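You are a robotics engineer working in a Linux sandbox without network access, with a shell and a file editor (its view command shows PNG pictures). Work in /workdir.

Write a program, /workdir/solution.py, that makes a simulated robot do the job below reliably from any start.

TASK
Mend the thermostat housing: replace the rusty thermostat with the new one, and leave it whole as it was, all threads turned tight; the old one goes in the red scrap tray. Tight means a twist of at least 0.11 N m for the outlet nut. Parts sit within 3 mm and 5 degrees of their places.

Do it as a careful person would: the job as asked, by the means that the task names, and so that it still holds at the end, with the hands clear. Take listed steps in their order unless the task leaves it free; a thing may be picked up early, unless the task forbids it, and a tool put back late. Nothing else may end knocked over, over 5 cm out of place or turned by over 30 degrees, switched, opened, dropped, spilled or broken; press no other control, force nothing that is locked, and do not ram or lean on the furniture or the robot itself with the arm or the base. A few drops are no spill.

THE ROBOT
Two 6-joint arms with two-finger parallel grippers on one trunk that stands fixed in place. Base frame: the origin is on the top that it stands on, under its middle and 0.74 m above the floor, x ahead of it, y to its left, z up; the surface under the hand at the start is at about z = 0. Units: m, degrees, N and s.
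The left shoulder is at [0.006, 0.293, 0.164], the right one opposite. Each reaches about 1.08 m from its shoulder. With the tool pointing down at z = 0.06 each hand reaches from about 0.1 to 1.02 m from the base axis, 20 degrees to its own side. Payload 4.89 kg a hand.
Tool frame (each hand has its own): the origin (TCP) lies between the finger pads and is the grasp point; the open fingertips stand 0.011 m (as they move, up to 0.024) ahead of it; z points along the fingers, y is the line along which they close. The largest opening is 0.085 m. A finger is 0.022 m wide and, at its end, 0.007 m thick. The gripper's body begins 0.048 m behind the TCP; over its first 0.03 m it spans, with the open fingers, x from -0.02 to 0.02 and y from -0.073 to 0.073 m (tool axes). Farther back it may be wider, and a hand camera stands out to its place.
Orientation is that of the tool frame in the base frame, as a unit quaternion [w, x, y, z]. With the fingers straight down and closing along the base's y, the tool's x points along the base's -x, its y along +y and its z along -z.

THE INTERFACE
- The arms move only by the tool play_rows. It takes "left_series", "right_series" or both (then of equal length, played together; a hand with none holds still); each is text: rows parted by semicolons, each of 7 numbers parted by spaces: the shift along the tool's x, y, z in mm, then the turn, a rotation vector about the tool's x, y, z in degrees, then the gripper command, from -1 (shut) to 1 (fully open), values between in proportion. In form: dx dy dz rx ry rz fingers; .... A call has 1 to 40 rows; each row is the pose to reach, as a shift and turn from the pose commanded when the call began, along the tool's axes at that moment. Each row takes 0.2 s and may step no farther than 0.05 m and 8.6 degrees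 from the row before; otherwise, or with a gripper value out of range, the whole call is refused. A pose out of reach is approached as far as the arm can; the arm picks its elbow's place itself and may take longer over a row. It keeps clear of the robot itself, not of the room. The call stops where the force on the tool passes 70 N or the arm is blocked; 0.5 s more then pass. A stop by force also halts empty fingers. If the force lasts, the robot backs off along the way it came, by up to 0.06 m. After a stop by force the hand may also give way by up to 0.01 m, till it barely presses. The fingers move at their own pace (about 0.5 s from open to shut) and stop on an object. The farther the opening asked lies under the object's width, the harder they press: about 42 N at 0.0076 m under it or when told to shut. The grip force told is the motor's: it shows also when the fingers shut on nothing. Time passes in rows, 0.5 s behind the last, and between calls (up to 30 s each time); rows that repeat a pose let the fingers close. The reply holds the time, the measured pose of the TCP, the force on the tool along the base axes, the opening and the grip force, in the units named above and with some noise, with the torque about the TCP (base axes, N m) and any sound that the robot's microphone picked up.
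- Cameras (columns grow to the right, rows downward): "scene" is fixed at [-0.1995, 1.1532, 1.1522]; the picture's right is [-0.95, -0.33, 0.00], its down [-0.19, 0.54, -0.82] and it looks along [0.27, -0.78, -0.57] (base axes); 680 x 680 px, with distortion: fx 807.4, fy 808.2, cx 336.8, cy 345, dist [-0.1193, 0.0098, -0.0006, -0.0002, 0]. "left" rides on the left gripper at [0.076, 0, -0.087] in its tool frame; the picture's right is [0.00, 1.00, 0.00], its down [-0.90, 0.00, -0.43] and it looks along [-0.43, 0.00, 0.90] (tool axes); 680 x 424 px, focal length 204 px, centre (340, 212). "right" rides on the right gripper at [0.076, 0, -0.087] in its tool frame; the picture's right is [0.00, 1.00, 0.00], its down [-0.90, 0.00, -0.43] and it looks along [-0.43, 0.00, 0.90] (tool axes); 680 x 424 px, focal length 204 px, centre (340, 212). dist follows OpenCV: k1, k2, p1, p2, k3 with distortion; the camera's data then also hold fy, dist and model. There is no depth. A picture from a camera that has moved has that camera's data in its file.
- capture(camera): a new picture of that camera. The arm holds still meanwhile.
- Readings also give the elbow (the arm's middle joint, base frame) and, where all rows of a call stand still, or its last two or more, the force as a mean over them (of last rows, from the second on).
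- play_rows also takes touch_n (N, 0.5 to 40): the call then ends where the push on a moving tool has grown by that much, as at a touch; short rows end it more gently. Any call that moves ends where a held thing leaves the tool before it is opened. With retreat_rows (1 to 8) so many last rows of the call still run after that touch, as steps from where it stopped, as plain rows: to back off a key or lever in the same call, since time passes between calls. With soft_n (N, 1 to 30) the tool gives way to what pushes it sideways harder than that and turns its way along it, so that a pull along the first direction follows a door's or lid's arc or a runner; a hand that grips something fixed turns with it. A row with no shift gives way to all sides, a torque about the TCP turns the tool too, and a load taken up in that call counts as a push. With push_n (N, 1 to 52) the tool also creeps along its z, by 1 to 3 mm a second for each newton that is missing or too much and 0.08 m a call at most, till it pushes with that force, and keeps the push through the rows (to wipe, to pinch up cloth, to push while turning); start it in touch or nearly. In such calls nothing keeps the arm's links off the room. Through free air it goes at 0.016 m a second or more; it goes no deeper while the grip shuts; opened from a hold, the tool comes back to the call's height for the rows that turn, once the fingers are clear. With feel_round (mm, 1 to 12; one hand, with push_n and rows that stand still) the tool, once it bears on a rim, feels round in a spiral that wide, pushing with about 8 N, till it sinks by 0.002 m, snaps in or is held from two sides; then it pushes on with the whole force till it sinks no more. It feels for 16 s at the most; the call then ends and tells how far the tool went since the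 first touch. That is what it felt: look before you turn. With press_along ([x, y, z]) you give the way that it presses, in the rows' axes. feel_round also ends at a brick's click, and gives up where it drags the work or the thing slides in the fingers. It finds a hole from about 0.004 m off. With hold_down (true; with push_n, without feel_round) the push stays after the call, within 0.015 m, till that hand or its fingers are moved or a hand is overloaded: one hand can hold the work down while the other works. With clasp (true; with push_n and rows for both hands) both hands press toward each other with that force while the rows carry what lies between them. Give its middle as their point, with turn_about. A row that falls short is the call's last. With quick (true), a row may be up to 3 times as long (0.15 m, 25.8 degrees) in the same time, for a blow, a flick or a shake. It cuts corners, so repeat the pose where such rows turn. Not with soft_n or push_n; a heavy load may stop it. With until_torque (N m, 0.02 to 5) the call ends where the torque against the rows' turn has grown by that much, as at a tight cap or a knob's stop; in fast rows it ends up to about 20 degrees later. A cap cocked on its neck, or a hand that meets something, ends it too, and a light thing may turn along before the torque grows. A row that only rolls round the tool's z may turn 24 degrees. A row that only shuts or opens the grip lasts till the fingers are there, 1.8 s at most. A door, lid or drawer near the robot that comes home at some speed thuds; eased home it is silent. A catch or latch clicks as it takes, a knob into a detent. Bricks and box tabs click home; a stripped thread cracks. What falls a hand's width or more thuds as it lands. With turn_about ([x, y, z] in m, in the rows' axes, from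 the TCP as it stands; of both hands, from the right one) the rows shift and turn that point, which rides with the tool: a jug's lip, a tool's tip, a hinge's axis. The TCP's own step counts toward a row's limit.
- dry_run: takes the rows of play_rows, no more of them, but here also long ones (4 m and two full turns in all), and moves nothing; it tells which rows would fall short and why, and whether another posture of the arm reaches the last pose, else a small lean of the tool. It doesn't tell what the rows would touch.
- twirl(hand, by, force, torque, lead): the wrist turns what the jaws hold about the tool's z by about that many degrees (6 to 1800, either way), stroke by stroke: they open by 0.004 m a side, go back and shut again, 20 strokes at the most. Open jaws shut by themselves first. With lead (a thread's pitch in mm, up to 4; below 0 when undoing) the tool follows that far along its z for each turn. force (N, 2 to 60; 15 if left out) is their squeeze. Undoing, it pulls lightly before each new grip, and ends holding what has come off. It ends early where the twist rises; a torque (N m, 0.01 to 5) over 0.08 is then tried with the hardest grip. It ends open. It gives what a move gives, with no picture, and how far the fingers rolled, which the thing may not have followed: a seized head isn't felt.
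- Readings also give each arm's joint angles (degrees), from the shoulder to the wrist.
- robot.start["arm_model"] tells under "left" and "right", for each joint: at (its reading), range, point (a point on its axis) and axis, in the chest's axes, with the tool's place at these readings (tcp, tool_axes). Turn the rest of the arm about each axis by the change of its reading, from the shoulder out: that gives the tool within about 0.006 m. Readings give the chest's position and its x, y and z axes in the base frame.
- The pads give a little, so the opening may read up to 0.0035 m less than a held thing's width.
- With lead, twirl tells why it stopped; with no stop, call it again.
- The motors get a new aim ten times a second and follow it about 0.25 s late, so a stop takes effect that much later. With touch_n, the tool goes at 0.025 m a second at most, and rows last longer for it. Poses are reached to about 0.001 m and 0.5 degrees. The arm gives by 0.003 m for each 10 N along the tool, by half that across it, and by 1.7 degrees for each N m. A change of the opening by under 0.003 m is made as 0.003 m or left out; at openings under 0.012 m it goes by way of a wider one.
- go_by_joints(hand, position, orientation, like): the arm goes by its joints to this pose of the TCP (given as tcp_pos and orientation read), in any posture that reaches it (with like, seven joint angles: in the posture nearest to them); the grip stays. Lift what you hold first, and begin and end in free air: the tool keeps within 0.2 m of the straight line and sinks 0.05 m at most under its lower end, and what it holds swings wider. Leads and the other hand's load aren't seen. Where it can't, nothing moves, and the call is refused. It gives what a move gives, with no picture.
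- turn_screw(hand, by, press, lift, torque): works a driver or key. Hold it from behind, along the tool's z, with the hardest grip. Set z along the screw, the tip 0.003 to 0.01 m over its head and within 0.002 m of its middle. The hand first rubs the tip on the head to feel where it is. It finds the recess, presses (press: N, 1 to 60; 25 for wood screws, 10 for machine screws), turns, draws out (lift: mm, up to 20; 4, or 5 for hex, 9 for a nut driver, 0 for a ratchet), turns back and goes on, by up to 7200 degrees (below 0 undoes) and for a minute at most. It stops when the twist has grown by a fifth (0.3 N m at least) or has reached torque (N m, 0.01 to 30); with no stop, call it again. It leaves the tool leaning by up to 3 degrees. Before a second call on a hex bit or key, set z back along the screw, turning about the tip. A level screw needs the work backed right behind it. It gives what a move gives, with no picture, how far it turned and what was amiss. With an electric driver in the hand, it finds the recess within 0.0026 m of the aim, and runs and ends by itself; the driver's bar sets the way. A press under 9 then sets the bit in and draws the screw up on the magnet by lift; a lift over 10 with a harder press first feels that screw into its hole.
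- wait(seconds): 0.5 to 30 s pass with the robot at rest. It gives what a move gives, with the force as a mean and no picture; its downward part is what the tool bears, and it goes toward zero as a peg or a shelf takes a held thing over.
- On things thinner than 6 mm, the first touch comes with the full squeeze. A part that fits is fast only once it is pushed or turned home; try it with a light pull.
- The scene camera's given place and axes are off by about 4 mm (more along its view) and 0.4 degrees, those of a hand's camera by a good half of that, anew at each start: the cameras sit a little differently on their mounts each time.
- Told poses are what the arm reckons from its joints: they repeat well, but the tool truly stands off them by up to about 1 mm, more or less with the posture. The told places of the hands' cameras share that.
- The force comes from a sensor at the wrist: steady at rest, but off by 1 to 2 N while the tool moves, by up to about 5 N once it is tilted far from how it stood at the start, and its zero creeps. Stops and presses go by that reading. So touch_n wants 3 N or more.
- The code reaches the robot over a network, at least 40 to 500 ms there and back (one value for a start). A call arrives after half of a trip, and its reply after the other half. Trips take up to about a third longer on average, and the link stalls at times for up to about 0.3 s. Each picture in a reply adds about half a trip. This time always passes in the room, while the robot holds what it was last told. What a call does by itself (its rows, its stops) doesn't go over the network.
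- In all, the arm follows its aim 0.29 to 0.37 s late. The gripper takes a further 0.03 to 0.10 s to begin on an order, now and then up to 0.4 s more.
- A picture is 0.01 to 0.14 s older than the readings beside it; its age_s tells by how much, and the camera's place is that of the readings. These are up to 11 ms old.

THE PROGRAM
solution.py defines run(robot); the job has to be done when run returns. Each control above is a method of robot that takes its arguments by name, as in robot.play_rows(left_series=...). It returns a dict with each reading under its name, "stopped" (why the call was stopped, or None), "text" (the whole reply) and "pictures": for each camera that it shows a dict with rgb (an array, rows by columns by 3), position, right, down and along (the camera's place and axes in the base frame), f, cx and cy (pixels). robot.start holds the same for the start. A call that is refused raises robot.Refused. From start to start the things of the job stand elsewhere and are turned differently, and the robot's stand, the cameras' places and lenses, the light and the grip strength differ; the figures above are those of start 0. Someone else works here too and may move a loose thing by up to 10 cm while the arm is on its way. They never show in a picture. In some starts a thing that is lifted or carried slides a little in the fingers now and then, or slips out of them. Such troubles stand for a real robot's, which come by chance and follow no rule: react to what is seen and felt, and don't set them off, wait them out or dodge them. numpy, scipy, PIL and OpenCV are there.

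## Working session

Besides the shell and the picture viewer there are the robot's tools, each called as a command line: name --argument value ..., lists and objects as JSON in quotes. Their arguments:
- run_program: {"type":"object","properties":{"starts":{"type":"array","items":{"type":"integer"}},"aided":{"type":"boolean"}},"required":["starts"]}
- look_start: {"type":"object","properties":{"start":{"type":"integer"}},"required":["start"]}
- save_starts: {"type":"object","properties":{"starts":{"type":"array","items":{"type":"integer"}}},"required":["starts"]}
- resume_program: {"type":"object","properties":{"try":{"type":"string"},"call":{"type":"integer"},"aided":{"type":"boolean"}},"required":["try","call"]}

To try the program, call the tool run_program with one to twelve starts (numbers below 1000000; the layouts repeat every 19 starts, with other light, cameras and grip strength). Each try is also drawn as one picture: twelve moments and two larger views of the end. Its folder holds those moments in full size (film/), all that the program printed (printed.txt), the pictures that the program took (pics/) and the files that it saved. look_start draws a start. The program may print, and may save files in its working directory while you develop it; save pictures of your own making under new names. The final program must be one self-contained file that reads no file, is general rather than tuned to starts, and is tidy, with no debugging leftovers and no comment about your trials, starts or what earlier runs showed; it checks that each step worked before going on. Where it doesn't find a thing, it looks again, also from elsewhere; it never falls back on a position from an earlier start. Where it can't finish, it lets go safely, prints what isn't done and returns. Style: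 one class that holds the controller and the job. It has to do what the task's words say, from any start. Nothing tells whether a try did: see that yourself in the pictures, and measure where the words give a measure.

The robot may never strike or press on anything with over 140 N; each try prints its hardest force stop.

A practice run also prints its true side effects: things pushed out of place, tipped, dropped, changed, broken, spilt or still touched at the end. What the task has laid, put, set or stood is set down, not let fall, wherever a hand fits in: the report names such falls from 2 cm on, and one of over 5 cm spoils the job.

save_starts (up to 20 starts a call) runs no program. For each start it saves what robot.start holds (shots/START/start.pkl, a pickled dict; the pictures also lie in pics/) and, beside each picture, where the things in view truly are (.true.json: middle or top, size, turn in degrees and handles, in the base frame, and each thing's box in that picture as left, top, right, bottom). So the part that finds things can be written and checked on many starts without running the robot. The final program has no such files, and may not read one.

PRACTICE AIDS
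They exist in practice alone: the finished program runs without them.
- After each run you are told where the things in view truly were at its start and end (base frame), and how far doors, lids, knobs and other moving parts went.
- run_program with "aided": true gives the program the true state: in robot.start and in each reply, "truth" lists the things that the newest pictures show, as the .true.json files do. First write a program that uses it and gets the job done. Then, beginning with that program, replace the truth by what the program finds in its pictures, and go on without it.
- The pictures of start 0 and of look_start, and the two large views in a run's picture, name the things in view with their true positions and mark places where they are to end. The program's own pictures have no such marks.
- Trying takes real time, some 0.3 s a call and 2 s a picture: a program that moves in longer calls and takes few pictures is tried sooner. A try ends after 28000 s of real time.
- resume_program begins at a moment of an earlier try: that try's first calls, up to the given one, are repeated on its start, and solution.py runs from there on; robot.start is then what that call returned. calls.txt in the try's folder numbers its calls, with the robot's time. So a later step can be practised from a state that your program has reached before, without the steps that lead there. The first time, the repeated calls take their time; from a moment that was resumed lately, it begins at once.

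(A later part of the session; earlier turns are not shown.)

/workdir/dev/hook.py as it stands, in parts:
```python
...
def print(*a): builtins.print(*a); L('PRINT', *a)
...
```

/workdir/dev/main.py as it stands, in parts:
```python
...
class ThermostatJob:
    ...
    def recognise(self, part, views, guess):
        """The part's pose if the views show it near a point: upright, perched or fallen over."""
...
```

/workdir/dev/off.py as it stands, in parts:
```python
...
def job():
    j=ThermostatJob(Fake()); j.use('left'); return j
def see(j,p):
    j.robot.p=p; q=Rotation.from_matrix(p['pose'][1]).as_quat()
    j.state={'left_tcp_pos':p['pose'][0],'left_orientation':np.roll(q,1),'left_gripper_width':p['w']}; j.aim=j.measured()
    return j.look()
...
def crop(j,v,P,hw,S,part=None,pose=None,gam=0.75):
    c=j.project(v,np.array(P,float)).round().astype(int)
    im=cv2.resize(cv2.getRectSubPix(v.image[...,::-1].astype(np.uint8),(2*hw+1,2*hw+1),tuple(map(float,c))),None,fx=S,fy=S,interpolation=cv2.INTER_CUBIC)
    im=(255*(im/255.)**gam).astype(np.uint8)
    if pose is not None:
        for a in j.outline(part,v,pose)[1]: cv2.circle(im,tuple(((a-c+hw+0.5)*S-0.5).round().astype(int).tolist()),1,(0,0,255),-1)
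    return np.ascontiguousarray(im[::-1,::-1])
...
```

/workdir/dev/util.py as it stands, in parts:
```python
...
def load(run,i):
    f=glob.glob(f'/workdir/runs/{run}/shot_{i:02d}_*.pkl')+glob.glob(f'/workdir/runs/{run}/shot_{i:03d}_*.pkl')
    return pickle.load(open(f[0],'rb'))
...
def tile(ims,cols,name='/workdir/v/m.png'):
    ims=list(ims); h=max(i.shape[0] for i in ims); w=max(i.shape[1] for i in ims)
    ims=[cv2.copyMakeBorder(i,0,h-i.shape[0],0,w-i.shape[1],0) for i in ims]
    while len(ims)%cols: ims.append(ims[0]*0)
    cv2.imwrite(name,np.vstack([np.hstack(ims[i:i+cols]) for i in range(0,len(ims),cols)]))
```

```bash
cd /workdir && sed -n 800,1100p dev/main.py; cat dev/hook.py dev/h_drop.py dev/lg.sh dev/ed.py
```

```text
        yaw = (np.degrees(np.arctan2(y, x)) + 100) % 180 - 100
        height = nut.grasp[2] + fingertip(nut.width) + LEAD * np.clip(nut.undone, 0, THREAD) + lift
        return np.r_[nut.seat[:3, 3] + UP * height + out * outward / norm(outward), yaw + turn, 0]

    def approach(self, nut, turn, opening):
        """Come in over a stud from outside, below the top of the outlet's neck."""
        lift = 0.022 - LEAD * np.clip(nut.undone, 0, THREAD)
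        self.fly(self.on_stud(nut, 0, lift, out=0.02), opening)
        self.settle(self.on_stud(nut, turn, lift))

    def withdraw(self, nut):
        lift = 0.022 - LEAD * np.clip(nut.undone, 0, THREAD)
        if self.creep(self.on_stud(nut, 0, lift)[2], 8):
            raise RuntimeError(f"the hand is caught at the {nut.name}")
        self.go(self.on_stud(nut, 0, lift, out=0.02))

    def grip_flats(self, nut, turn, least):
        """Grip a nut on two flats, at a turn within 60 degrees above the least; gives that turn."""
        way, last = 1, None
        for _ in range(7):
            turn = least + (turn - least) % 60
            if self.opening < nut.opening:
                self.grip(nut.opening)
            self.settle(self.on_stud(nut, turn))
            width = self.grip(SHUT)
            if not 0.011 < width < 0.016:
                raise RuntimeError(f"the {nut.name} isn't on its stud")
            if width < 0.01355:
                return turn
            way *= -1 if last and width > last else 1
            turn += way * (30 - np.degrees(np.arccos(min(1, width / 0.015))))
            last = width
        raise RuntimeError(f"the flats of the {nut.name} aren't to be felt")

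    def strokes(self, nut, way, count):
        """Turn a nut by a flat for each stroke; way 1 undoes it. They end at the turn 30 * way."""
        path = []
        for _ in range(count):
            path += [(self.on_stud(nut, way * turn), 0.019) for turn in (29, 6, -17, -29, -30)]
            path += [(self.on_stud(nut, way * turn), 0.008) for turn in (-29, -6, 17, 29)]
            nut.undone += 60 * way
            path.append((self.on_stud(nut, way * 30), 0.008))
        for first in range(0, len(path), 40):
            self.play(path[first:first + 40])
            if self.reading("gripper_width") < 0.011:
                raise RuntimeError(f"the {nut.name} isn't on its stud")

    def unscrew(self, nut):
        self.approach(nut, 0, nut.opening)
        if self.creep(self.on_stud(nut, 0)[2], 5) and self.stance[2] > self.on_stud(nut, 0, 0.003)[2]:
            raise RuntimeError(f"the fingers met something over the {nut.name}")
        turn = self.grip_flats(nut, yaw_of(self.housing) - self.stance[3], -38)
        self.go(self.on_stud(nut, 30))
        nut.undone += 30 - turn
        self.strokes(nut, 1, int(np.ceil((THREAD + 10 - nut.undone) / 60)))
        for _ in range(40):
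            if self.resistance(0.003 * UP) < 3:
                break
            self.strokes(nut, 1, 1)
        else:
            raise RuntimeError(f"the {nut.name} doesn't come off")
        if self.reading("gripper_width") > 0.01355:
            self.grip_flats(nut, 0, -30)
        nut.hold = frame(UP * (nut.grasp[2] + fingertip(nut.width)), tilt=180)
        nut.pose, self.load, self.release_lean = nut.seat.copy(), nut, 0.0
        self.withdraw(nut)

    def start_thread(self, nut):
        """Set the nut in the hand on its stud and turn it till the thread holds it."""
        nut.undone = THREAD
        self.approach(nut, 30, SHUT)
        seated = self.on_stud(nut, 30)
        self.creep(seated[2] - 0.004)
        if self.stance[2] > seated[2] + 0.0012:
            self.press(8, feel_round=3)
        else:
            self.press(6)
        start = self.stance
        self.play([(start - [0, 0, 0, turn, 0], SHUT) for turn in (*range(8, 60, 8), 60, 60)], push_n=5)
        self.go(self.stance + 0.001 * RISE)
        if self.resistance(0.0025 * self.aim[:3, 1]) < 4:
            raise RuntimeError(f"the {nut.name} didn't go onto its stud")
        self.load, nut.pose = None, nut.seat
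        self.grip(0.019)
        nut.undone -= 60
        self.settle(self.on_stud(nut, -30))

    def tighten(self, nut):
        """Turn a nut on in small steps till it resists firmly or the jaws ride up its corners."""
        turn = 30
        for _ in range(45):
            self.grip(nut.opening)
            zero = self.twist(self.stance)
            turn = self.grip_flats(nut, turn, -20)
            riding, hardest = max(self.reading("gripper_width") + 0.0005, 0.0138), 0
            while turn > -40 and hardest < TIGHT and self.reading("gripper_width") < riding:
                turn -= 5 if hardest < 0.06 else 2.5
                hardest = max(hardest, self.twist(self.on_stud(nut, turn)) - zero)
            if hardest >= (TIGHT_ENOUGH if turn > -40 else TIGHT):
                return
            nut.undone -= 60
        raise RuntimeError(f"the {nut.name} doesn't come tight")

    # ---- The steps of the job ----

    def park_right_arm(self):
        """Swing the idle arm round to the back, which takes its shoulder out of the way too."""
        self.use("right")
        pivot = frame([*self.bases[1], 0])
        swing = pivot @ frame(yaw=(-160 - self.reading("joint angles")[0]) / 4) @ inv(pivot)
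        try:
            self.go(self.stance + RISE * (0.45 - self.stance[2]))
            for _ in range(4):
                self.go(stance_of(swing @ self.aim))
        except RuntimeError as trouble:
            print(f"Trouble: {trouble}")
        self.use("left")

    def find_housing(self):
        for shift in (*SHIFTS, None):
            score, pose = self.spot_housing()
            if score > 0.35:
                break
            if shift is None:
                raise RuntimeError("the housing isn't to be seen")
            self.survey(shift)
        views, middle = [], pose[:3, 3] * [1, 1, 0]
        for stance in ([0.035, 0, 0.2, 0, -25.5], [0, 0, 0.18, 60, 0], [0, 0, 0.18, -50, 0],
                       [0, 0, 0.18, -150, 0]):
            self.housing = frame(middle, yaw_of(pose))
            self.outlet.pose = self.outlet.seat = pose
            if not views:
                self.carve()
            self.fly(np.r_[middle, 0, 0] + stance, OPEN)
            views.append(self.look())
        score, pose = self.calibrate(views, pose)
        if score < 0.45:
            self.housing, self.mount = None, np.eye(4)
            raise RuntimeError("the housing doesn't look as it should")
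        self.housing = pose @ frame(-UP * GASKET_SEAT)
        self.outlet.seat, self.gasket.seat = pose, pose.copy()
        self.old.seat = self.new.seat = self.housing @ frame(UP * THERMOSTAT_SEAT, -90)
        for nut, stud in zip(self.nuts, STUDS):
            nut.seat = self.housing @ frame(stud + UP * NUT_SEAT)
        for part in (self.outlet, self.gasket, self.old, *self.nuts):
            part.pose = part.seat

    def remove_nut(self, nut):
        if nut.pose is not nut.seat:
            self.locate(nut)
        if norm((nut.pose - nut.seat)[:2, 3]) < 0.003 and nut.pose[2, 3] > GASKET_SEAT:
            self.unscrew(nut)
        else:
            self.fetch(nut)
        self.set_down(self.free_spot())

    def remove_outlet(self):
        if self.outlet.pose is self.outlet.seat:
            self.pick_up(self.outlet)
        else:
            self.fetch(self.outlet)
        source = self.outlet.pose
        landing = self.free_spot()
        self.fly(landing + RISE * 0.055, SHUT)
        if not self.gasket.loose and not self.gasket_clings():
            self.gasket.loose, self.gasket.pose = True, source
        self.set_down(landing)

    def remove_gasket(self):
        """The gasket tends to cling to the outlet; if it has stayed behind, it is lifted off."""
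        if self.gasket.loose:
            self.locate(self.gasket)
            if self.gasket.pose[2, 3] > 0.03:
                self.pick_up(self.gasket)
                self.set_down(self.free_spot())

    def scrap_old(self):
        self.locate(self.tray)
        self.fetch(self.old)
        floor = frame([*self.tray.pose[:2, 3], 0.004], yaw_of(self.tray.pose))
        stances = [self.landing(place, yaw)
                   for place in placed(floor, block((0, -0.035, 0.035), (0, -0.018, 0.018), [0]))
                   for yaw in (-90, -45, -135, 0, 45, 90)]
        stances.sort(key=lambda stance: max(0.04, self.lowest(stance, 0.03) - stance[2]))
        landing = next((stance for stance in stances if self.reachable(stance, SHUT)), None)
        if landing is None:
            raise RuntimeError("the scrap tray is out of reach")
        self.fly(landing + RISE * 0.075, SHUT)
        if self.refine(self.tray, [self.look()], self.tray.pose, False)[0] < self.tray.least_score:
            raise RuntimeError("the scrap tray isn't where it was")
        self.set_down(landing)
        self.locate(self.old)
        self.locate(self.tray)
        if any(abs(inv(self.tray.pose) @ self.old.pose)[:2, 3] > (0.06, 0.04)):
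            raise RuntimeError("the rusty thermostat isn't in the scrap tray")

    def fit_new(self):
        self.fetch(self.new)
        self.insert(self.new, GASKET_SEAT - THERMOSTAT_SEAT)

    def fit_outlet(self):
        if self.gasket.loose and self.gasket.pose is not self.gasket.seat:
            self.fetch(self.gasket)
            self.insert(self.gasket, 0.022)
        self.fetch(self.outlet)
        self.go(self.stance + RISE * 0.04)
        if not self.gasket.loose and not self.gasket_clings():
            self.gasket.loose, self.gasket.pose = True, self.outlet.pose
            raise RuntimeError("the gasket has come off the outlet")
        self.insert(self.outlet, 0.022)

    def fit_nut(self, nut):
        if nut.pose is nut.seat:
            self.approach(nut, -30, nut.opening)
            self.creep(self.on_stud(nut, -30)[2], 5)
        else:
            self.fetch(nut)
            self.start_thread(nut)
        self.strokes(nut, -1, int(nut.undone - 120) // 60)
        if self.resistance(0.002 * UP) < 3:
            raise RuntimeError(f"the thread doesn't hold the {nut.name}")
        self.tighten(nut)
        self.grip(nut.opening)
        self.withdraw(nut)

    def free_hand(self):
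        """After a trouble: lift the hand clear, and set down on the bench what it still holds."""
        self.state = self.robot.wait(seconds=1)
        if not self.load:
            self.grip(min(OPEN, self.reading("gripper_width") + 0.008))
        self.creep(self.stance[2] + 0.04, 30)
        if self.load:
            self.survey()
            self.set_down(self.free_spot())

    def attempt(self, step, *parts):
        """Do a step, from a fresh look at the bench; True once it has worked."""
        for tries in range(5):
            try:
                if tries:
                    self.free_hand()
                self.survey()
                step(*parts)
                return True
            except (RuntimeError, self.robot.Refused) as trouble:
                print(f"Trouble: {trouble}")
        return False

    def run(self):
        self.park_right_arm()
        steps = [("find the housing", self.find_housing),
                 *((f"take off the {nut.name}", self.remove_nut, nut) for nut in self.nuts),
                 ("take off the outlet", self.remove_outlet),
                 ("take off the gasket", self.remove_gasket),
                 ("put the rusty thermostat in the scrap tray", self.scrap_old),
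                 ("fit the new thermostat", self.fit_new),
                 ("put the gasket and the outlet back", self.fit_outlet),
                 *((f"screw the {nut.name} on tight", self.fit_nut, nut) for nut in self.nuts)]
        while steps and self.attempt(*steps[0][1:]):
            steps.pop(0)
        try:
            self.free_hand()
            self.go(self.stance + RISE * max(0, 0.3 - self.stance[2]))
        except (RuntimeError, self.robot.Refused) as trouble:
            print(f"Trouble: {trouble}")
        print("Not done: " + "; ".join(step[0] for step in steps) if steps else "The job is done.")


def run(robot):
    ThermostatJob(robot).run()


# ---------------- dev hook ----------------
import pickle, builtins, time as _time
np.set_printoptions(suppress=True, precision=4, linewidth=220)
_log = open('log.txt', 'w'); _d = [0]; _n = [0]; _tag = ['']; _truth = [None]
def L(*a): builtins.print(' ' * _d[0], *a, file=_log, flush=True)
def print(*a): builtins.print(*a); L('PRINT', *a)
def _s(a):
    if isinstance(a, SimpleNamespace): return getattr(a, 'name', 'view')
    if isinstance(a, np.ndarray) and a.shape == (4, 4): return '<%s y%.1f t%.1f>' % (a[:3, 3], yaw_of(a), tilt_of(a))
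    if isinstance(a, np.ndarray): return str(a[:4] if a.ndim > 1 else a).replace('\n', '')
    if isinstance(a, (list, tuple)): return '(' + ','.join(_s(x) for x in a[:3]) + ')'
    if isinstance(a, (float, np.floating)): return '%.4f' % a
    return getattr(a, '__name__', str(a))
def _wrap(name, enter):
    f = getattr(ThermostatJob, name)
    def g(self, *a, **k):
        if enter: L('>', name, *map(_s, a), 't', self.state['time']); _d[0] += 1; old = _tag[0]; _tag[0] = name.replace('_', '')
        try: r = f(self, *a, **k)
        finally:
            if enter: _d[0] -= 1; _tag[0] = old
        if not enter and not (name in ('reachable', 'in_reach') and r): L(name, *map(_s, a), '=', _s(r))
        return r
    g.__name__ = name
    setattr(ThermostatJob, name, g)
for _k in 'attempt survey inspect locate fetch pick_up pick_up_fallen set_down insert unscrew start_thread tighten free_hand fly find_housing'.split(): _wrap(_k, True)
for _k in 'recognise suggest spot_housing calibrate gasket_clings free_spot resistance grip_flats reachable in_reach refine'.split(): _wrap(_k, False)
class _Spy:
    def __init__(s, r): s._r = r
    def __getattr__(s, k): return getattr(s._r, k)
    def capture(s, camera):
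        r = s._r.capture(camera=camera); j = s.job; m = j.measured(); _truth[0] = r.get('truth')
        pic = dict(r['pictures'][camera], tag=_tag[0], truth=r.get('truth'), pose=(m[:3, 3], m[:3, :3]), w=j.reading('gripper_width'), mount=j.mount, housing=j.housing, load=j.load and (j.load.name, j.load.hold))
        pickle.dump(pic, open('shot_%03d_%s.pkl' % (_n[0], _tag[0]), 'wb'))
        c = [t for t in r.get('truth') or [] if 'centre' in t]; t = min(c, key=lambda t: norm((t['centre'] - m[:3, 3]) * [1, 1, .1])) if c else None
        L('shot', _n[0], *((t['name'], t['centre'], t['yaw'], t['tilt']) if t else ())); _n[0] += 1
        return r
    def play_rows(s, **k):
        k = _inject(s, k)
        r = s._r.play_rows(**k); h = 'left' if 'left_series' in k else 'right'
        m = frame(r[h + '_tcp_pos']); m[:3, :3] = Rotation.from_quat(np.roll(r[h + '_orientation'], -1)).as_matrix()
        extra = [x[:250] for x in r['text'].split('\n') if not x.startswith(('time', 'left_', 'right_', 'chest', 'left joints', 'right joints', 'stops so far')) and 'as much as was asked' not in x]
        L('.', r['time'], k[h + '_series'].count(';') + 1, m[:3, 3], stance_of(m)[3:].round(1), 'F', r[h + '_ft_force'], 'Mz', r[h + '_moment'][2], 'w', r[h + '_gripper_width'], r[h + '_gripper_force'], *[x for x in k if 'series' not in x], 'STOP' if r['stopped'] else '', *extra)
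        return r
def _inject(s, k): return k
def run(robot):
    spy = _Spy(robot); spy.job = ThermostatJob(spy); spy.job.run()
    j = spy.job
    if robot.start.get('truth') is not None and j.housing is not None:
        j.go(np.r_[j.housing[:2, 3] + [0.03, 0], 0.3, 0, -25]); j.look()
        for t in _truth[0] or []:
            if 'centre' in t: L('END', t['name'], np.array(t['centre']) - j.housing[:3, 3], t['yaw'], t['tilt'])
            else: L('END', t)

_rng = None; _st = dict(load=None, left=None, done=set(), step=None)
P_DROP = dict(nut=0.5, thermostat=0.6, outlet=0.6, gasket=0)
_att = ThermostatJob.attempt
def _attempt(self, step, *parts):
    global _rng
    if _rng is None: _rng = np.random.default_rng(int(self.robot.start['pictures']['scene']['rgb'].sum()))
    _st['step'] = (step.__name__, *[p.name for p in parts])
    return _att(self, step, *parts)
ThermostatJob.attempt = _attempt
_pr = _Spy.play_rows
def _play_rows(s, **k):
    j = s.job
    if j.load is not _st['load']:
        _st['load'] = j.load; _st['left'] = None
        if j.load and _st['step'] not in _st['done']:
            _st['done'].add(_st['step'])
            if _rng.random() < P_DROP[j.load.name.split()[-1]]: _st['left'] = int(_rng.integers(3, 40 if 'nut' in j.load.name else 55))
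    if _st['left'] is not None and 'push_n' not in k:
        rows = k['left_series'].split('; ')
        if _st['left'] < len(rows):
            n = _st['left']; _st['left'] = None
            g = '%.3f' % (2 * (j.reading('gripper_width') + 0.006) / OPEN - 1)
            def wg(row, g): return row.rsplit(' ', 1)[0] + ' ' + g
            nxt = rows[min(n + 1, len(rows) - 1)]
            rows = rows[:n][-30:] + [wg(rows[n], g), wg(nxt, g), wg(nxt, g), wg(nxt, g), nxt, nxt, nxt]
            L('INJECT drop', j.load.name, 'row', n)
            r = _pr(s, left_series='; '.join(rows))
            if r['left_gripper_width'] < 0.004: r['stopped'] = 'the held thing left the tool; the commanded pose is now the measured one'
            else: r['stopped'] = 'injected slide; the commanded pose is now the measured one'
            return r
        _st['left'] -= len(rows)
    return _pr(s, **k)
_Spy.play_rows = _play_rows
_fit_new = ThermostatJob.fit_new
def fit_new(self):
    if 'topple' not in _st['done']:
        _st['done'].add('topple'); u = _rng.random()
        if u < 0.7:
            _st['done'].add(_st['step']); L('INJECT topple', u)
            self.fetch(self.new); self.release_lean = -50; self.set_down(self.free_spot()); self.survey()
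            if u < 0.4:
                self.locate(self.new); p = self.new; x, y, z = p.pose[:3, 2]; h = np.degrees(np.arctan2(y, x))
                self.take(p, [stance_of(tool([*placed(p.pose, UP * 0.0305), h + yaw, lean]) @ frame(UP * (0.0107 - fingertip(0.051)))) for yaw, lean in ((0, 5), (180, -15))], 0.0512, 0.063)
                self.release_lean = -50 if self.release_lean > 0 else 40
                self.set_down(self.free_spot()); self.survey()
            self.new.pose = None; L('INJECT topple done')
    return _fit_new(self)
ThermostatJob.fit_new = fit_new
#!/bin/bash
# compact log: run, from-pattern
awk -v pat="$2" 'BEGIN{on=(pat=="")} $0~pat{on=1} on{ if($1=="shot"){s=$0} else if($0~/recognise/){sub(/^ +/,"",s); print NR": "$0" || "s} else if($0~/PRINT|INJECT|> attempt|free_spot|pick_up|END/) print NR": "$0}' runs/$1/log.txt | sed -E 's/ +/ /g; s/\(view[,view]*\) //; s/thermostat/th/g' | cut -c1-190
import re
P='/workdir/dev/main.py'
s=open(P).read()
def rep(a,b,cnt=1):
    global s
    assert s.count(a)==cnt,(s.count(a),a)
    s=s.replace(a,b)
def repdef(name,new):
    global s
    m=re.search(r'    def %s\(self.*?(?=\n    (def |# ----|@)|\n\ndef )'%name,s,re.S); assert m,name
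    s=s[:m.start()]+new+s[m.end()+(1 if not new else 0):]
def save():
    open(P,'w').write(s); open('/workdir/solution.py','w').write(s+open('/workdir/dev/hook.py').read())
```

```bash
cd /workdir && ls runs | tail -30; dev/lg.sh 017_start31 "INJECT topple" | head -80
```

```text
013_start18
013_start3
013_start7
013_start8
014_start19
014_start32
014_start37
015_start20
015_start21
015_start22
015_start23
015_start24
015_start25
015_start26
015_start27
015_start28
015_start29
015_start32
015_start37
016_start22
017_start19
017_start22
017_start24
017_start29
017_start30
017_start31
017_start33
017_start34
017_start35
017_start36
628: INJECT topple 0.16779731843880208
646: recognise new th [0.304 0.04 0. ] = <[0.308 0.0411 0.0002] y7.5 t0.1> || shot 83 new th [0.309, 0.041, 0.026] 9.0 0
647: > pick_up new th t 980.4
654: free_spot = [ 0.3655 0.2709 0.0502 -120. -50. ]
713: recognise new th [0.3896 0.3128 0. ] = <[0.385 0.3122 0.0088] y-118.5 t61.7> || shot 89 new th [0.374, 0.291, 0.022] -110.0 63
718: free_spot = [ 0.3727 0.2851 0.0303 -120. -50. ]
736: INJECT topple done
769: recognise new th [0.372 0.28 0. ] = <[0.391 0.3114 0.0392] y-123.1 t124.3> || shot 95 new th [0.379, 0.293, 0.024] 57.0 122
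770: > pick_up_fallen new th t 1104.7
778: PRINT Trouble: the fingers missed the new th
824: recognise new th [0.391 0.3114 0. ] = <[0.3903 0.3109 0.04 ] y-123.4 t125.3> || shot 101 new th [0.379, 0.292, 0.024] 57.0 122
825: > pick_up_fallen new th t 1155.8
833: PRINT Trouble: the fingers missed the new th
879: recognise new th [0.3903 0.3109 0. ] = <[0.3891 0.3105 0.039 ] y-121.0 t125.7> || shot 107 new th [0.379, 0.292, 0.024] 56.0 122
880: > pick_up_fallen new th t 1207.2
889: PRINT Trouble: the fingers missed the new th
935: recognise new th [0.3891 0.3105 0. ] = <[0.3896 0.3105 0.0399] y-123.0 t125.8> || shot 113 new th [0.378, 0.292, 0.024] 57.0 122
936: > pick_up_fallen new th t 1259.7
944: PRINT Trouble: the fingers missed the new th
990: recognise new th [0.3896 0.3105 0. ] = <[0.3892 0.3103 0.0402] y-122.6 t126.4> || shot 119 new th [0.378, 0.292, 0.024] 58.0 122
991: > pick_up_fallen new th t 1311.2
1000: PRINT Trouble: the fingers missed the new th
1005: PRINT Not done: fit the new th; put the gasket and the outlet back; screw the left nut on tight; screw the far nut on tight; screw the right nut on tight
1008: END new th [0.1487 0.372 0.024 ] 57.0 122
1009: END outlet gasket [0.2727 0.425 0.009 ] -75.0 0
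1010: END water outlet [0.2797 0.413 0.041 ] -75.0 0
1011: END outlet nut [0.1517 0.296 0.006 ] -91.0 0
1012: END outlet nut [0.0717 0.264 0.006 ] 30.0 0
1013: END outlet nut [0.1037 0.216 0.006 ] 151.0 0
1014: END rusty th [ 0.0197 -0.213 0.03 ] -90.0 0
1015: END {'name': 'red scrap tray', 'top': [0.249, -0.293, 0.004], 'size': [0.13, 0.09], 'yaw': -57.0}
1016: END leaflet [ 0.2507 -0.017 0.133 ] -89.0 0
1017: END red scrap tray [ 0.0197 -0.213 0.014 ] -57.0 0
1018: END th stand [-0.0493 0.25 0.017 ] -90.0 0
```

```bash
cd /workdir && cat dev/off.py dev/util.py; ls runs/017_start31 | head -20
```

```text
import sys; sys.path.insert(0,'/workdir/dev')
import time,pickle,glob,os,json
from util import load,loadall,tile,proj
from main import *
import main
from data import RUNS,Hof,truth0,near
S0=pickle.load(open('/workdir/shots/0/start.pkl','rb'))
class Fake:
    start=S0
    def capture(s,camera): return {'pictures':{camera:s.p}}
def job():
    j=ThermostatJob(Fake()); j.use('left'); return j
def see(j,p):
    j.robot.p=p; q=Rotation.from_matrix(p['pose'][1]).as_quat()
    j.state={'left_tcp_pos':p['pose'][0],'left_orientation':np.roll(q,1),'left_gripper_width':p['w']}; j.aim=j.measured()
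    return j.look()
def ready(r):
    j=job(); f=f'/workdir/runs/{r}/cal2.npy'
    if not os.path.exists(f):
        s,pose=j.calibrate([see(j,load(r,i)) for i in range(1,5)],frame(Hof(r)+UP*0.068)); np.save(f,[pose,j.mount])
    pose,j.mount=np.load(f); j.housing=pose@frame(-UP*0.068); j.outlet.pose=j.outlet.seat=pose
    for n,s in zip(j.nuts,STUDS): n.pose=n.seat=j.housing@frame(s+UP*0.08)
    return j
def crop(j,v,P,hw,S,part=None,pose=None,gam=0.75):
    c=j.project(v,np.array(P,float)).round().astype(int)
    im=cv2.resize(cv2.getRectSubPix(v.image[...,::-1].astype(np.uint8),(2*hw+1,2*hw+1),tuple(map(float,c))),None,fx=S,fy=S,interpolation=cv2.INTER_CUBIC)
    im=(255*(im/255.)**gam).astype(np.uint8)
    if pose is not None:
        for a in j.outline(part,v,pose)[1]: cv2.circle(im,tuple(((a-c+hw+0.5)*S-0.5).round().astype(int).tolist()),1,(0,0,255),-1)
    return np.ascontiguousarray(im[::-1,::-1])
def hmap(h): return np.ascontiguousarray(cv2.applyColorMap((np.sqrt(np.clip(h/0.27,0,1))*255).astype(np.uint8),cv2.COLORMAP_TURBO)[::-1,::-1])
def setup(r,ids):
    j=job(); P=[load(r,i) for i in ids]; j.mount=P[0]['mount']; j.housing=P[0]['housing']
    j.first_views=[see(j,load(r,i)) for i in range(3)]
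    if j.housing is not None:
        j.outlet.seat=j.housing@frame(UP*0.068); t=near(P[1],'water outlet') or near(P[0],'water outlet')
        if t and abs(t['centre'][2]-0.109)<0.01: j.outlet.pose=j.outlet.seat
        for n,s in zip(j.nuts,STUDS): n.pose=n.seat=j.housing@frame(s+UP*0.08)
    j.views=[see(j,p) for p in P]
    j.bench_colour=np.median(np.vstack([sample(v.image,j.project(v,MIDDLE)) for v in j.views]),axis=0)+1
    j.carve(); return j
import glob,pickle,cv2,numpy as np
np.set_printoptions(suppress=True, precision=4, linewidth=200)
def load(run,i):
    f=glob.glob(f'/workdir/runs/{run}/shot_{i:02d}_*.pkl')+glob.glob(f'/workdir/runs/{run}/shot_{i:03d}_*.pkl')
    return pickle.load(open(f[0],'rb'))
def loadall(run,tag='*'):
    return [pickle.load(open(f,'rb')) for f in sorted(glob.glob(f'/workdir/runs/{run}/shot_*_{tag}.pkl'),key=lambda f:int(f.split('shot_')[1].split('_')[0]))]
def proj(p,P):
    d=P-p['position']; z=d@p['along']
    return np.stack([p['cx']+p['f']*(d@p['right'])/z,p['cy']+p['f']*(d@p['down'])/z],-1)
def plane(p,o,a,b,half,res=0.0002,grid=0.01):
    n=int(half/res); g=np.arange(-n,n+1)*res
    P=np.array(o)+g[None,:,None]*np.array(a,float)+g[:,None,None]*np.array(b,float)
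    uv=proj(p,P).astype(np.float32)-0.5
    im=cv2.remap(np.ascontiguousarray(p['rgb'][:,:,::-1]),uv[...,0],uv[...,1],cv2.INTER_CUBIC)
    if grid:
        ov=im.copy()
        for k in range(-int(half/grid),int(half/grid)+1):
            c=(0,0,255) if k==0 else (0,255,0); q=int(round(n+k*grid/res))
            cv2.line(ov,(q,0),(q,2*n),c,1); cv2.line(ov,(0,q),(2*n,q),c,1)
        im=cv2.addWeighted(im,0.7,ov,0.3,0)
    return im
def tile(ims,cols,name='/workdir/v/m.png'):
    ims=list(ims); h=max(i.shape[0] for i in ims); w=max(i.shape[1] for i in ims)
    ims=[cv2.copyMakeBorder(i,0,h-i.shape[0],0,w-i.shape[1],0) for i in ims]
    while len(ims)%cols: ims.append(ims[0]*0)
    cv2.imwrite(name,np.vstack([np.hstack(ims[i:i+cols]) for i in range(0,len(ims),cols)]))
calls.txt
film
film.png
log.txt
pics
printed.txt
shot_000_survey.pkl
shot_001_survey.pkl
shot_002_survey.pkl
shot_003_findhousing.pkl
shot_004_findhousing.pkl
shot_005_findhousing.pkl
shot_006_findhousing.pkl
shot_007_survey.pkl
shot_008_survey.pkl
shot_009_survey.pkl
shot_010_survey.pkl
shot_011_survey.pkl
shot_012_survey.pkl
shot_013_inspect.pkl
```

```bash
cd /workdir && sed -n 769,779p runs/017_start31/log.txt | cut -c1-220; cd dev; cat > /tmp/a.py <<'E'
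from off import *
r='017_start31'
j=job(); P=[load(r,i) for i in (93,94,95)]; j.mount=P[0]['mount']
vs=[see(j,p) for p in P]; j.bench_colour=np.array([100,100,100.])
pose=j.recognise(j.new,vs,np.array([0.379,0.293,0]))
print(pose)
tile([crop(j,v,[0.379,0.293,0.02],55,4) for v in vs]+[crop(j,v,[0.379,0.293,0.02],55,4,j.new,pose) for v in vs],3)
E
python /tmp/a.py 2>&1 | tail; PYTHONPATH=. python /tmp/a.py
```

```text
     recognise new thermostat (view,view,view) [0.372 0.28  0.   ] = <[0.391  0.3114 0.0392] y-123.1 t124.3>
   > pick_up_fallen new thermostat t 1104.7
    in_reach ([   0.372     0.2802    0.1083 -139.8608    0.1018],[ 0.3844  0.3015  0.0834 56.1973  1.    ],[ 0.3844  0.3015  0.0502 56.1973  1.    ]) = False
    in_reach ([   0.372     0.2802    0.2571 -139.8608    0.1018],[   0.4       0.05      0.2571 -139.8608    0.1018],[ 0.4     0.05    0.2571 56.1973  1.    ]) = False
    reachable [ 0.3844  0.3015  0.0502 56.1973  1.    ] 0.0360 = False
    > fly [   0.3844    0.3015    0.0834 -123.8027   -1.    ] 0.0360 t 1104.7
     . 1111.5 5 [0.3843 0.301  0.0833] [-123.9   -1.1] F [-0.9, -0.3, 1.6] Mz 0.03 w 0.036 0.0 
    . 1115.1 14 [0.3844 0.3013 0.0502] [-124.    -1.1] F [-0.1, 0.3, 2.0] Mz 0.03 w 0.036 0.1 touch_n 
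    . 1116.5 2 [0.3843 0.3014 0.0502] [-124.    -1.1] F [0.1, 0.0, 2.1] Mz 0.04 w 0.0301 36.6 
  PRINT Trouble: the fingers missed the new thermostat
  > free_hand t 1116.5
Traceback (most recent call last):
  File "/tmp/a.py", line 1, in <module>
    from off import *
ModuleNotFoundError: No module named 'off'Traceback (most recent call last):
  File "/tmp/a.py", line 1, in <module>
    from off import *
  File "/workdir/dev/off.py", line 3, in <module>
    from util import load,loadall,tile,proj
  File "/workdir/dev/util.py", line 1, in <module>
    import glob,pickle,cv2,numpy as np
ModuleNotFoundError: No module named 'cv2'
```

View /workdir/v/m.png

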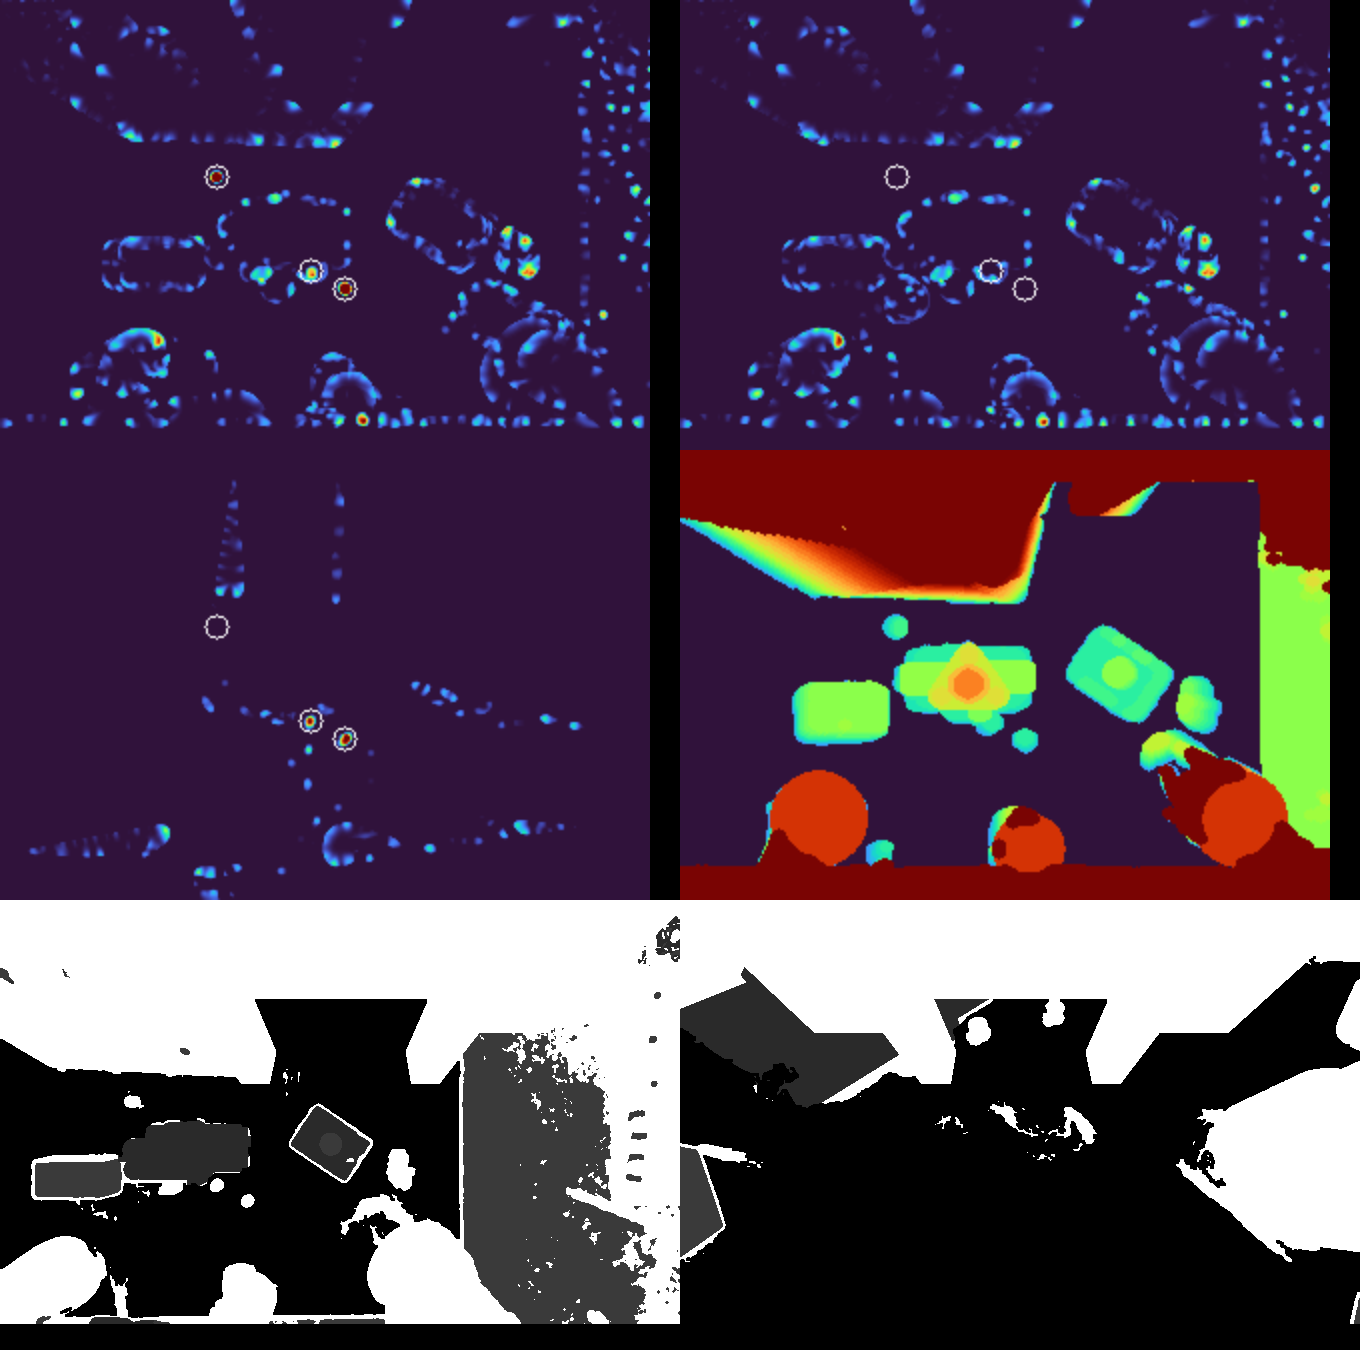

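```bash
cd /workdir/dev; cp /tmp/a.py a.py; python a.py
```

```text
[[ 0.2914  0.8397 -0.4583  0.391 ]
 [ 0.4732 -0.5429 -0.6938  0.3117]
 [-0.8314 -0.0147 -0.5555  0.0388]
 [ 0.      0.      0.      1.    ]]
```

View /workdir/v/m.png

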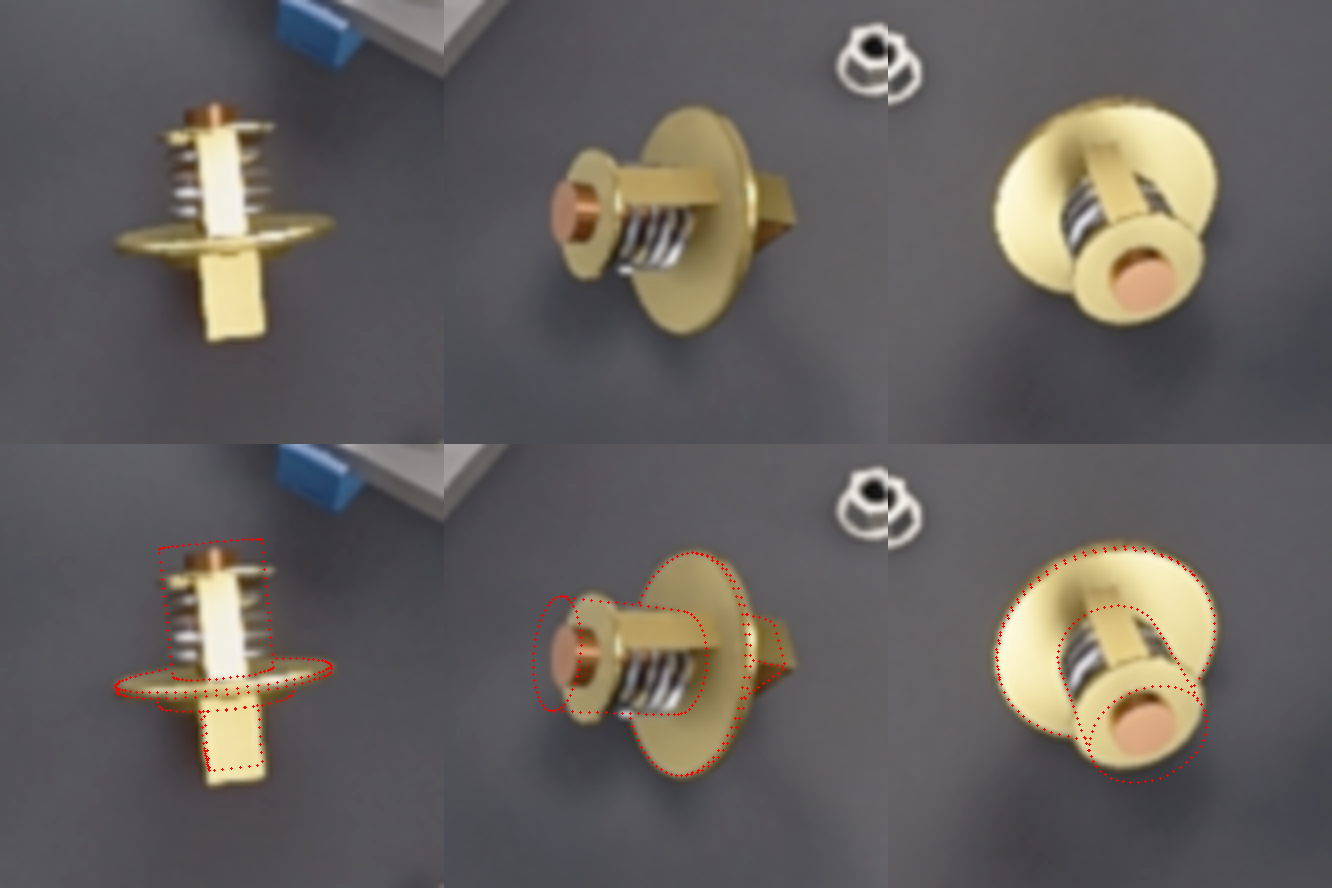

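```bash
cd /workdir; for r in 30 31 33 34; do echo == $r; grep -B1 "missed the new" runs/017_start$r/log.txt | grep " w " | cut -c1-160; done; dev/lg.sh 017_start30 "INJECT topple" | head -50; dev/lg.sh 017_start34 "INJECT topple" | head -40
```

```text
== 30
    . 751.5 2 [0.1021 0.1971 0.0636] [ 0. -0.] F [-0.2, -0.4, -0.3] Mz -0.01 w 0.0 17.4 
== 31
    . 1116.5 2 [0.3843 0.3014 0.0502] [-124.    -1.1] F [0.1, 0.0, 2.1] Mz 0.04 w 0.0301 36.6 
    . 1167.7 2 [0.384  0.3006 0.051 ] [-123.4   -1. ] F [-0.5, -0.1, 2.3] Mz 0.0 w 0.0296 36.8 
    . 1220.1 2 [0.383  0.3005 0.0499] [-121.3   -1.2] F [-0.4, -0.1, 1.5] Mz 0.01 w 0.0304 36.7 
    . 1271.4 2 [0.3828 0.3007 0.0509] [-123.1   -1.1] F [-0.3, 0.3, 1.8] Mz 0.02 w 0.0301 36.5 
    . 1324.1 2 [0.3833 0.3004 0.0512] [-122.8   -0.9] F [-0.9, 0.0, 1.4] Mz 0.01 w 0.0296 36.5 
== 33
== 34
    . 1119.7 2 [0.364  0.2552 0.0511] [-92.1   1.1] F [-1.1, -0.8, 0.6] Mz 0.05 w 0.03 40.0 
    . 1176.6 2 [0.3643 0.2544 0.0524] [-89.4   0.9] F [-0.9, -0.3, -0.3] Mz 0.04 w 0.0292 39.8 
517: INJECT topple 0.15800976044153014
535: recognise new th [0.348 0.14 0. ] = <[0.3471 0.136 0. ] y-205.7 t0.2> || shot 70 new th [0.347, 0.136, 0.026] 154.0 0
536: > pick_up new th t 930.6
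543: free_spot = [ 0.3822 0.2956 0.0441 60. -50. ]
580: recognise new th [0.3518 0.2429 0. ] = <[0.35 0.2413 0.0088] y59.0 t61.4> || shot 76 new th [0.362, 0.261, 0.022] -120.0 63
588: free_spot = [ 0.3643 0.276 0.032 -90. 40. ]
607: INJECT topple done
640: recognise new th [0.36 0.276 0. ] = <[0.364 0.2449 0.0402] y89.7 t125.0> || shot 82 new th [0.364, 0.267, 0.024] 90.0 122
641: > pick_up_fallen new th t 1058.6
642: PRINT Trouble: there is no room for the hand round the new th
687: recognise new th [0.364 0.2449 0. ] = <[0.3636 0.2428 0.0395] y89.5 t121.9> || shot 88 new th [0.364, 0.267, 0.024] 90.0 122
688: > pick_up_fallen new th t 1106.2
693: PRINT Trouble: the fingers missed the new th
739: recognise new th [0.3636 0.2428 0. ] = <[0.3641 0.2423 0.0415] y92.4 t125.2> || shot 94 new th [0.364, 0.267, 0.024] 90.0 122
740: > pick_up_fallen new th t 1162.7
745: PRINT Trouble: the fingers missed the new th
800: recognise new th [0.3641 0.2423 0. ] = None || shot 100 new th [0.364, 0.267, 0.024] 89.0 122
842: recognise new th [0.36 0.276 0. ] = <[0.3636 0.2453 0.0402] y89.0 t124.7> || shot 106 new th [0.364, 0.267, 0.024] 89.0 122
843: > pick_up_fallen new th t 1263.3
844: PRINT Trouble: there is no room for the hand round the new th
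889: recognise new th [0.3636 0.2453 0. ] = <[0.3632 0.2433 0.0385] y88.4 t121.5> || shot 112 new th [0.364, 0.267, 0.024] 89.0 122
890: > pick_up_fallen new th t 1311.2
891: PRINT Trouble: there is no room for the hand round the new th
896: PRINT Not done: fit the new th; put the gasket and the outlet back; screw the left nut on tight; screw the far nut on tight; screw the right nut on tight
899: END new th [0.0838 0.2472 0.024 ] 89.0 122
900: END outlet gasket [-0.0392 -0.3148 0.009 ] -75.0 0
901: END water outlet [-0.0292 -0.3118 0.041 ] -75.0 0
902: END outlet nut [ 0.0828 -0.2838 0.006 ] -90.0 0
903: END outlet nut [-0.1082 0.0842 0.006 ] -59.0 0
904: END outlet nut [-0.0442 -0.1878 0.006 ] -91.0 0
905: END rusty th [-0.1532 -0.1328 0.03 ] -90.0 0
906: END {'name': 'red scrap tray', 'top': [0.127, -0.114, 0.004], 'size': [0.13, 0.09], 'yaw': -109.0}
907: END leaflet [ 0.2428 -0.0208 0.133 ] -94.0 0
908: END red scrap tray [-0.1532 -0.1338 0.014 ] -109.0 0
909: END th stand [-0.0502 0.2502 0.017 ] -90.0 0
```

```bash
cd /workdir; dev/lg.sh 017_start33 "" | grep -v "attempt\|free_spot" | cut -c1-170 | tail -75
```

```text
113: INJECT drop far nut row 4
115: PRINT Trouble: the far nut slipped out of the fingers
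176: recognise far nut [0.3859 0.0698 0.08 ] = <[0.3858 0.0696 0.0873] y29.2 t0.0> || shot 18 outlet nut [0.386, 0.07, 0.093] -61.0 0
259: > pick_up outlet t 507.8
269: INJECT drop outlet row 11
271: PRINT Trouble: the outlet slipped out of the fingers
303: recognise outlet [ 0.3964 -0.145 0. ] = <[ 0.4281 -0.156 0.0002] y-14.6 t3.5> || shot 30 outlet gasket [0.411, -0.121, 0.013] -99.0 6
304: > pick_up outlet t 568.0
351: recognise gasket [ 0.4286 -0.1585 0. ] = <[ 0.4044 -0.1184 0.0038] y-8.8 t5.8> || shot 37 outlet gasket [0.411, -0.12, 0.013] -99.0 6
380: recognise scrap tray [ 0.216 -0.156 0. ] = <[ 0.219 -0.1565 0. ] y109.9 t0.4> || shot 43 red scrap tray [0.22, -0.157, 0.014] -70.0 0
402: recognise rusty th [0.3299 0.0698 0.037 ] = <[0.3299 0.0692 0.0371] y90.0 t0.9> || shot 46 rusty th [0.33, 0.07, 0.063] -90.0 0
403: > pick_up rusty th t 676.9
408: INJECT drop rusty th row 9
410: PRINT Trouble: the rusty th slipped out of the fingers
440: recognise scrap tray [ 0.219 -0.1565 0. ] = <[ 0.2189 -0.1566 -0.0001] y109.9 t0.3> || shot 52 red scrap tray [0.22, -0.157, 0.014] -70.0 0
462: recognise rusty th [0.3299 0.0698 0.037 ] = <[0.33 0.0702 0.0365] y90.2 t0.4> || shot 55 rusty th [0.33, 0.07, 0.063] -90.0 0
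463: > pick_up rusty th t 743.9
496: recognise rusty th [ 0.219 -0.1566 0. ] = <[ 0.2192 -0.1564 0.0038] y90.4 t0.4> || shot 59 rusty th [0.22, -0.156, 0.03] -90.0 0
511: recognise scrap tray [ 0.2189 -0.1566 -0. ] = <[ 0.2189 -0.1569 -0.0002] y109.9 t0.4> || shot 62 rusty th [0.22, -0.156, 0.03] -90.0 0
524: INJECT topple 0.12064178094901401
544: recognise new th [0.168 0.008 0. ] = <[ 0.1688 0.0038 -0. ] y36.2 t0.1> || shot 68 new th [0.169, 0.004, 0.026] 36.0 0
545: > pick_up new th t 842.4
595: recognise new th [0.1435 0.0472 0. ] = <[0.1443 0.0467 0.0097] y-33.8 t64.5> || shot 74 new th [0.16, 0.028, 0.022] 5.0 63
596: PRINT Trouble: there is no room for the hand round the new th
639: recognise new th [0.1443 0.0467 0. ] = <[0.1429 0.0438 0.0087] y44.6 t62.3> || shot 80 new th [0.16, 0.028, 0.022] 5.0 63
640: > pick_up_fallen new th t 954.0
693: recognise new th [ 0.1719 -0.3118 0. ] = <[ 0.1725 -0.31 0.0003] y56.3 t1.1> || shot 86 new th [0.173, -0.311, 0.026] -123.0 0
694: > pick_up new th t 1036.9
729: recognise new th [0.3299 0.0698 0.037 ] = <[0.3303 0.0697 0.0369] y90.4 t0.3> || shot 89 new th [0.331, 0.07, 0.063] -90.0 0
761: recognise gasket [ 0.4044 -0.1184 0. ] = <[ 0.4047 -0.119 0.004 ] y-8.8 t5.8> || shot 95 outlet gasket [0.411, -0.12, 0.013] -99.0 6
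762: > pick_up gasket t 1111.8
799: recognise gasket [0.3299 0.0698 0.068 ] = <[0.3306 0.069 0.0675] y0.1 t0.2> || shot 98 new th [0.331, 0.07, 0.063] -90.0 0
815: recognise outlet [ 0.4283 -0.2 -0. ] = <[ 0.4281 -0.2052 -0.0029] y-1.8 t0.2> || shot 101 water outlet [0.445, -0.205, 0.038] -92.0 0
816: > pick_up outlet t 1175.0
851: recognise outlet [0.3299 0.0698 0.068 ] = <[0.3301 0.0698 0.0678] y-0.0 t0.1> || shot 104 outlet gasket [0.336, 0.069, 0.077] -90.0 0
882: recognise left nut [0.204 0.12 0. ] = <[0.2045 0.1202 0. ] y30.8 t0.0> || shot 110 outlet nut [0.205, 0.121, 0.006] -60.0 0
883: > pick_up left nut t 1254.0
915: PRINT Trouble: the thread doesn't hold the left nut
938: PRINT Trouble: the thread doesn't hold the left nut
1040: recognise far nut [ 0.412 -0.104 0. ] = None || shot 122 outlet nut [0.377, -0.049, 0.006] -109.0 0
1073: recognise far nut [ 0.376 -0.056 0. ] = <[ 0.3764 -0.0493 -0.0004] y41.3 t0.0> || shot 128 outlet nut [0.377, -0.049, 0.006] -109.0 0
1074: > pick_up far nut t 1569.5
1075: PRINT Trouble: there is no room for the hand round the far nut
1112: recognise far nut [ 0.3764 -0.0493 -0. ] = <[ 0.3764 -0.0494 0.0001] y40.9 t0.0> || shot 134 outlet nut [0.377, -0.049, 0.006] -109.0 0
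1113: > pick_up far nut t 1613.3
1114: PRINT Trouble: there is no room for the hand round the far nut
1151: recognise far nut [ 0.3764 -0.0494 0. ] = <[ 0.3764 -0.0494 0.0001] y40.0 t0.0> || shot 140 outlet nut [0.377, -0.049, 0.006] -109.0 0
1152: > pick_up far nut t 1657.3
1153: PRINT Trouble: there is no room for the hand round the far nut
1190: recognise far nut [ 0.3764 -0.0494 0. ] = <[ 0.3764 -0.0494 -0.0001] y40.4 t0.0> || shot 146 outlet nut [0.377, -0.049, 0.006] -109.0 0
1191: > pick_up far nut t 1701.1
1192: PRINT Trouble: there is no room for the hand round the far nut
1229: recognise far nut [ 0.3764 -0.0494 -0. ] = <[ 0.3763 -0.0495 0.0003] y41.4 t0.0> || shot 152 outlet nut [0.377, -0.049, 0.006] -109.0 0
1230: > pick_up far nut t 1744.9
1231: PRINT Trouble: there is no room for the hand round the far nut
1236: PRINT Not done: screw the far nut on tight; screw the right nut on tight
1239: END new th [0.0011 0.0002 0.063 ] -90.0 0
1240: END outlet gasket [ 0.0061 -0.0008 0.077 ] -90.0 0
1241: END water outlet [0.0161 0.0002 0.109 ] -90.0 0
1242: END outlet nut [ 0.0471 -0.1188 0.006 ] -109.0 0
1243: END outlet nut [-0.0239 0.0532 0.086 ] -64.0 0
1244: END outlet nut [-0.0939 -0.0618 0.006 ] -121.0 0
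1245: END rusty th [-0.1099 -0.2258 0.03 ] -90.0 0
1246: END {'name': 'red scrap tray', 'top': [0.22, -0.157, 0.004], 'size': [0.13, 0.09], 'yaw': -70.0}
1247: END leaflet [0.2121 0.0952 0.133 ] -86.0 0
1248: END th stand [-0.0499 0.2502 0.017 ] -90.0 0
1249: END red scrap tray [-0.1099 -0.2268 0.014 ] -70.0 0
```

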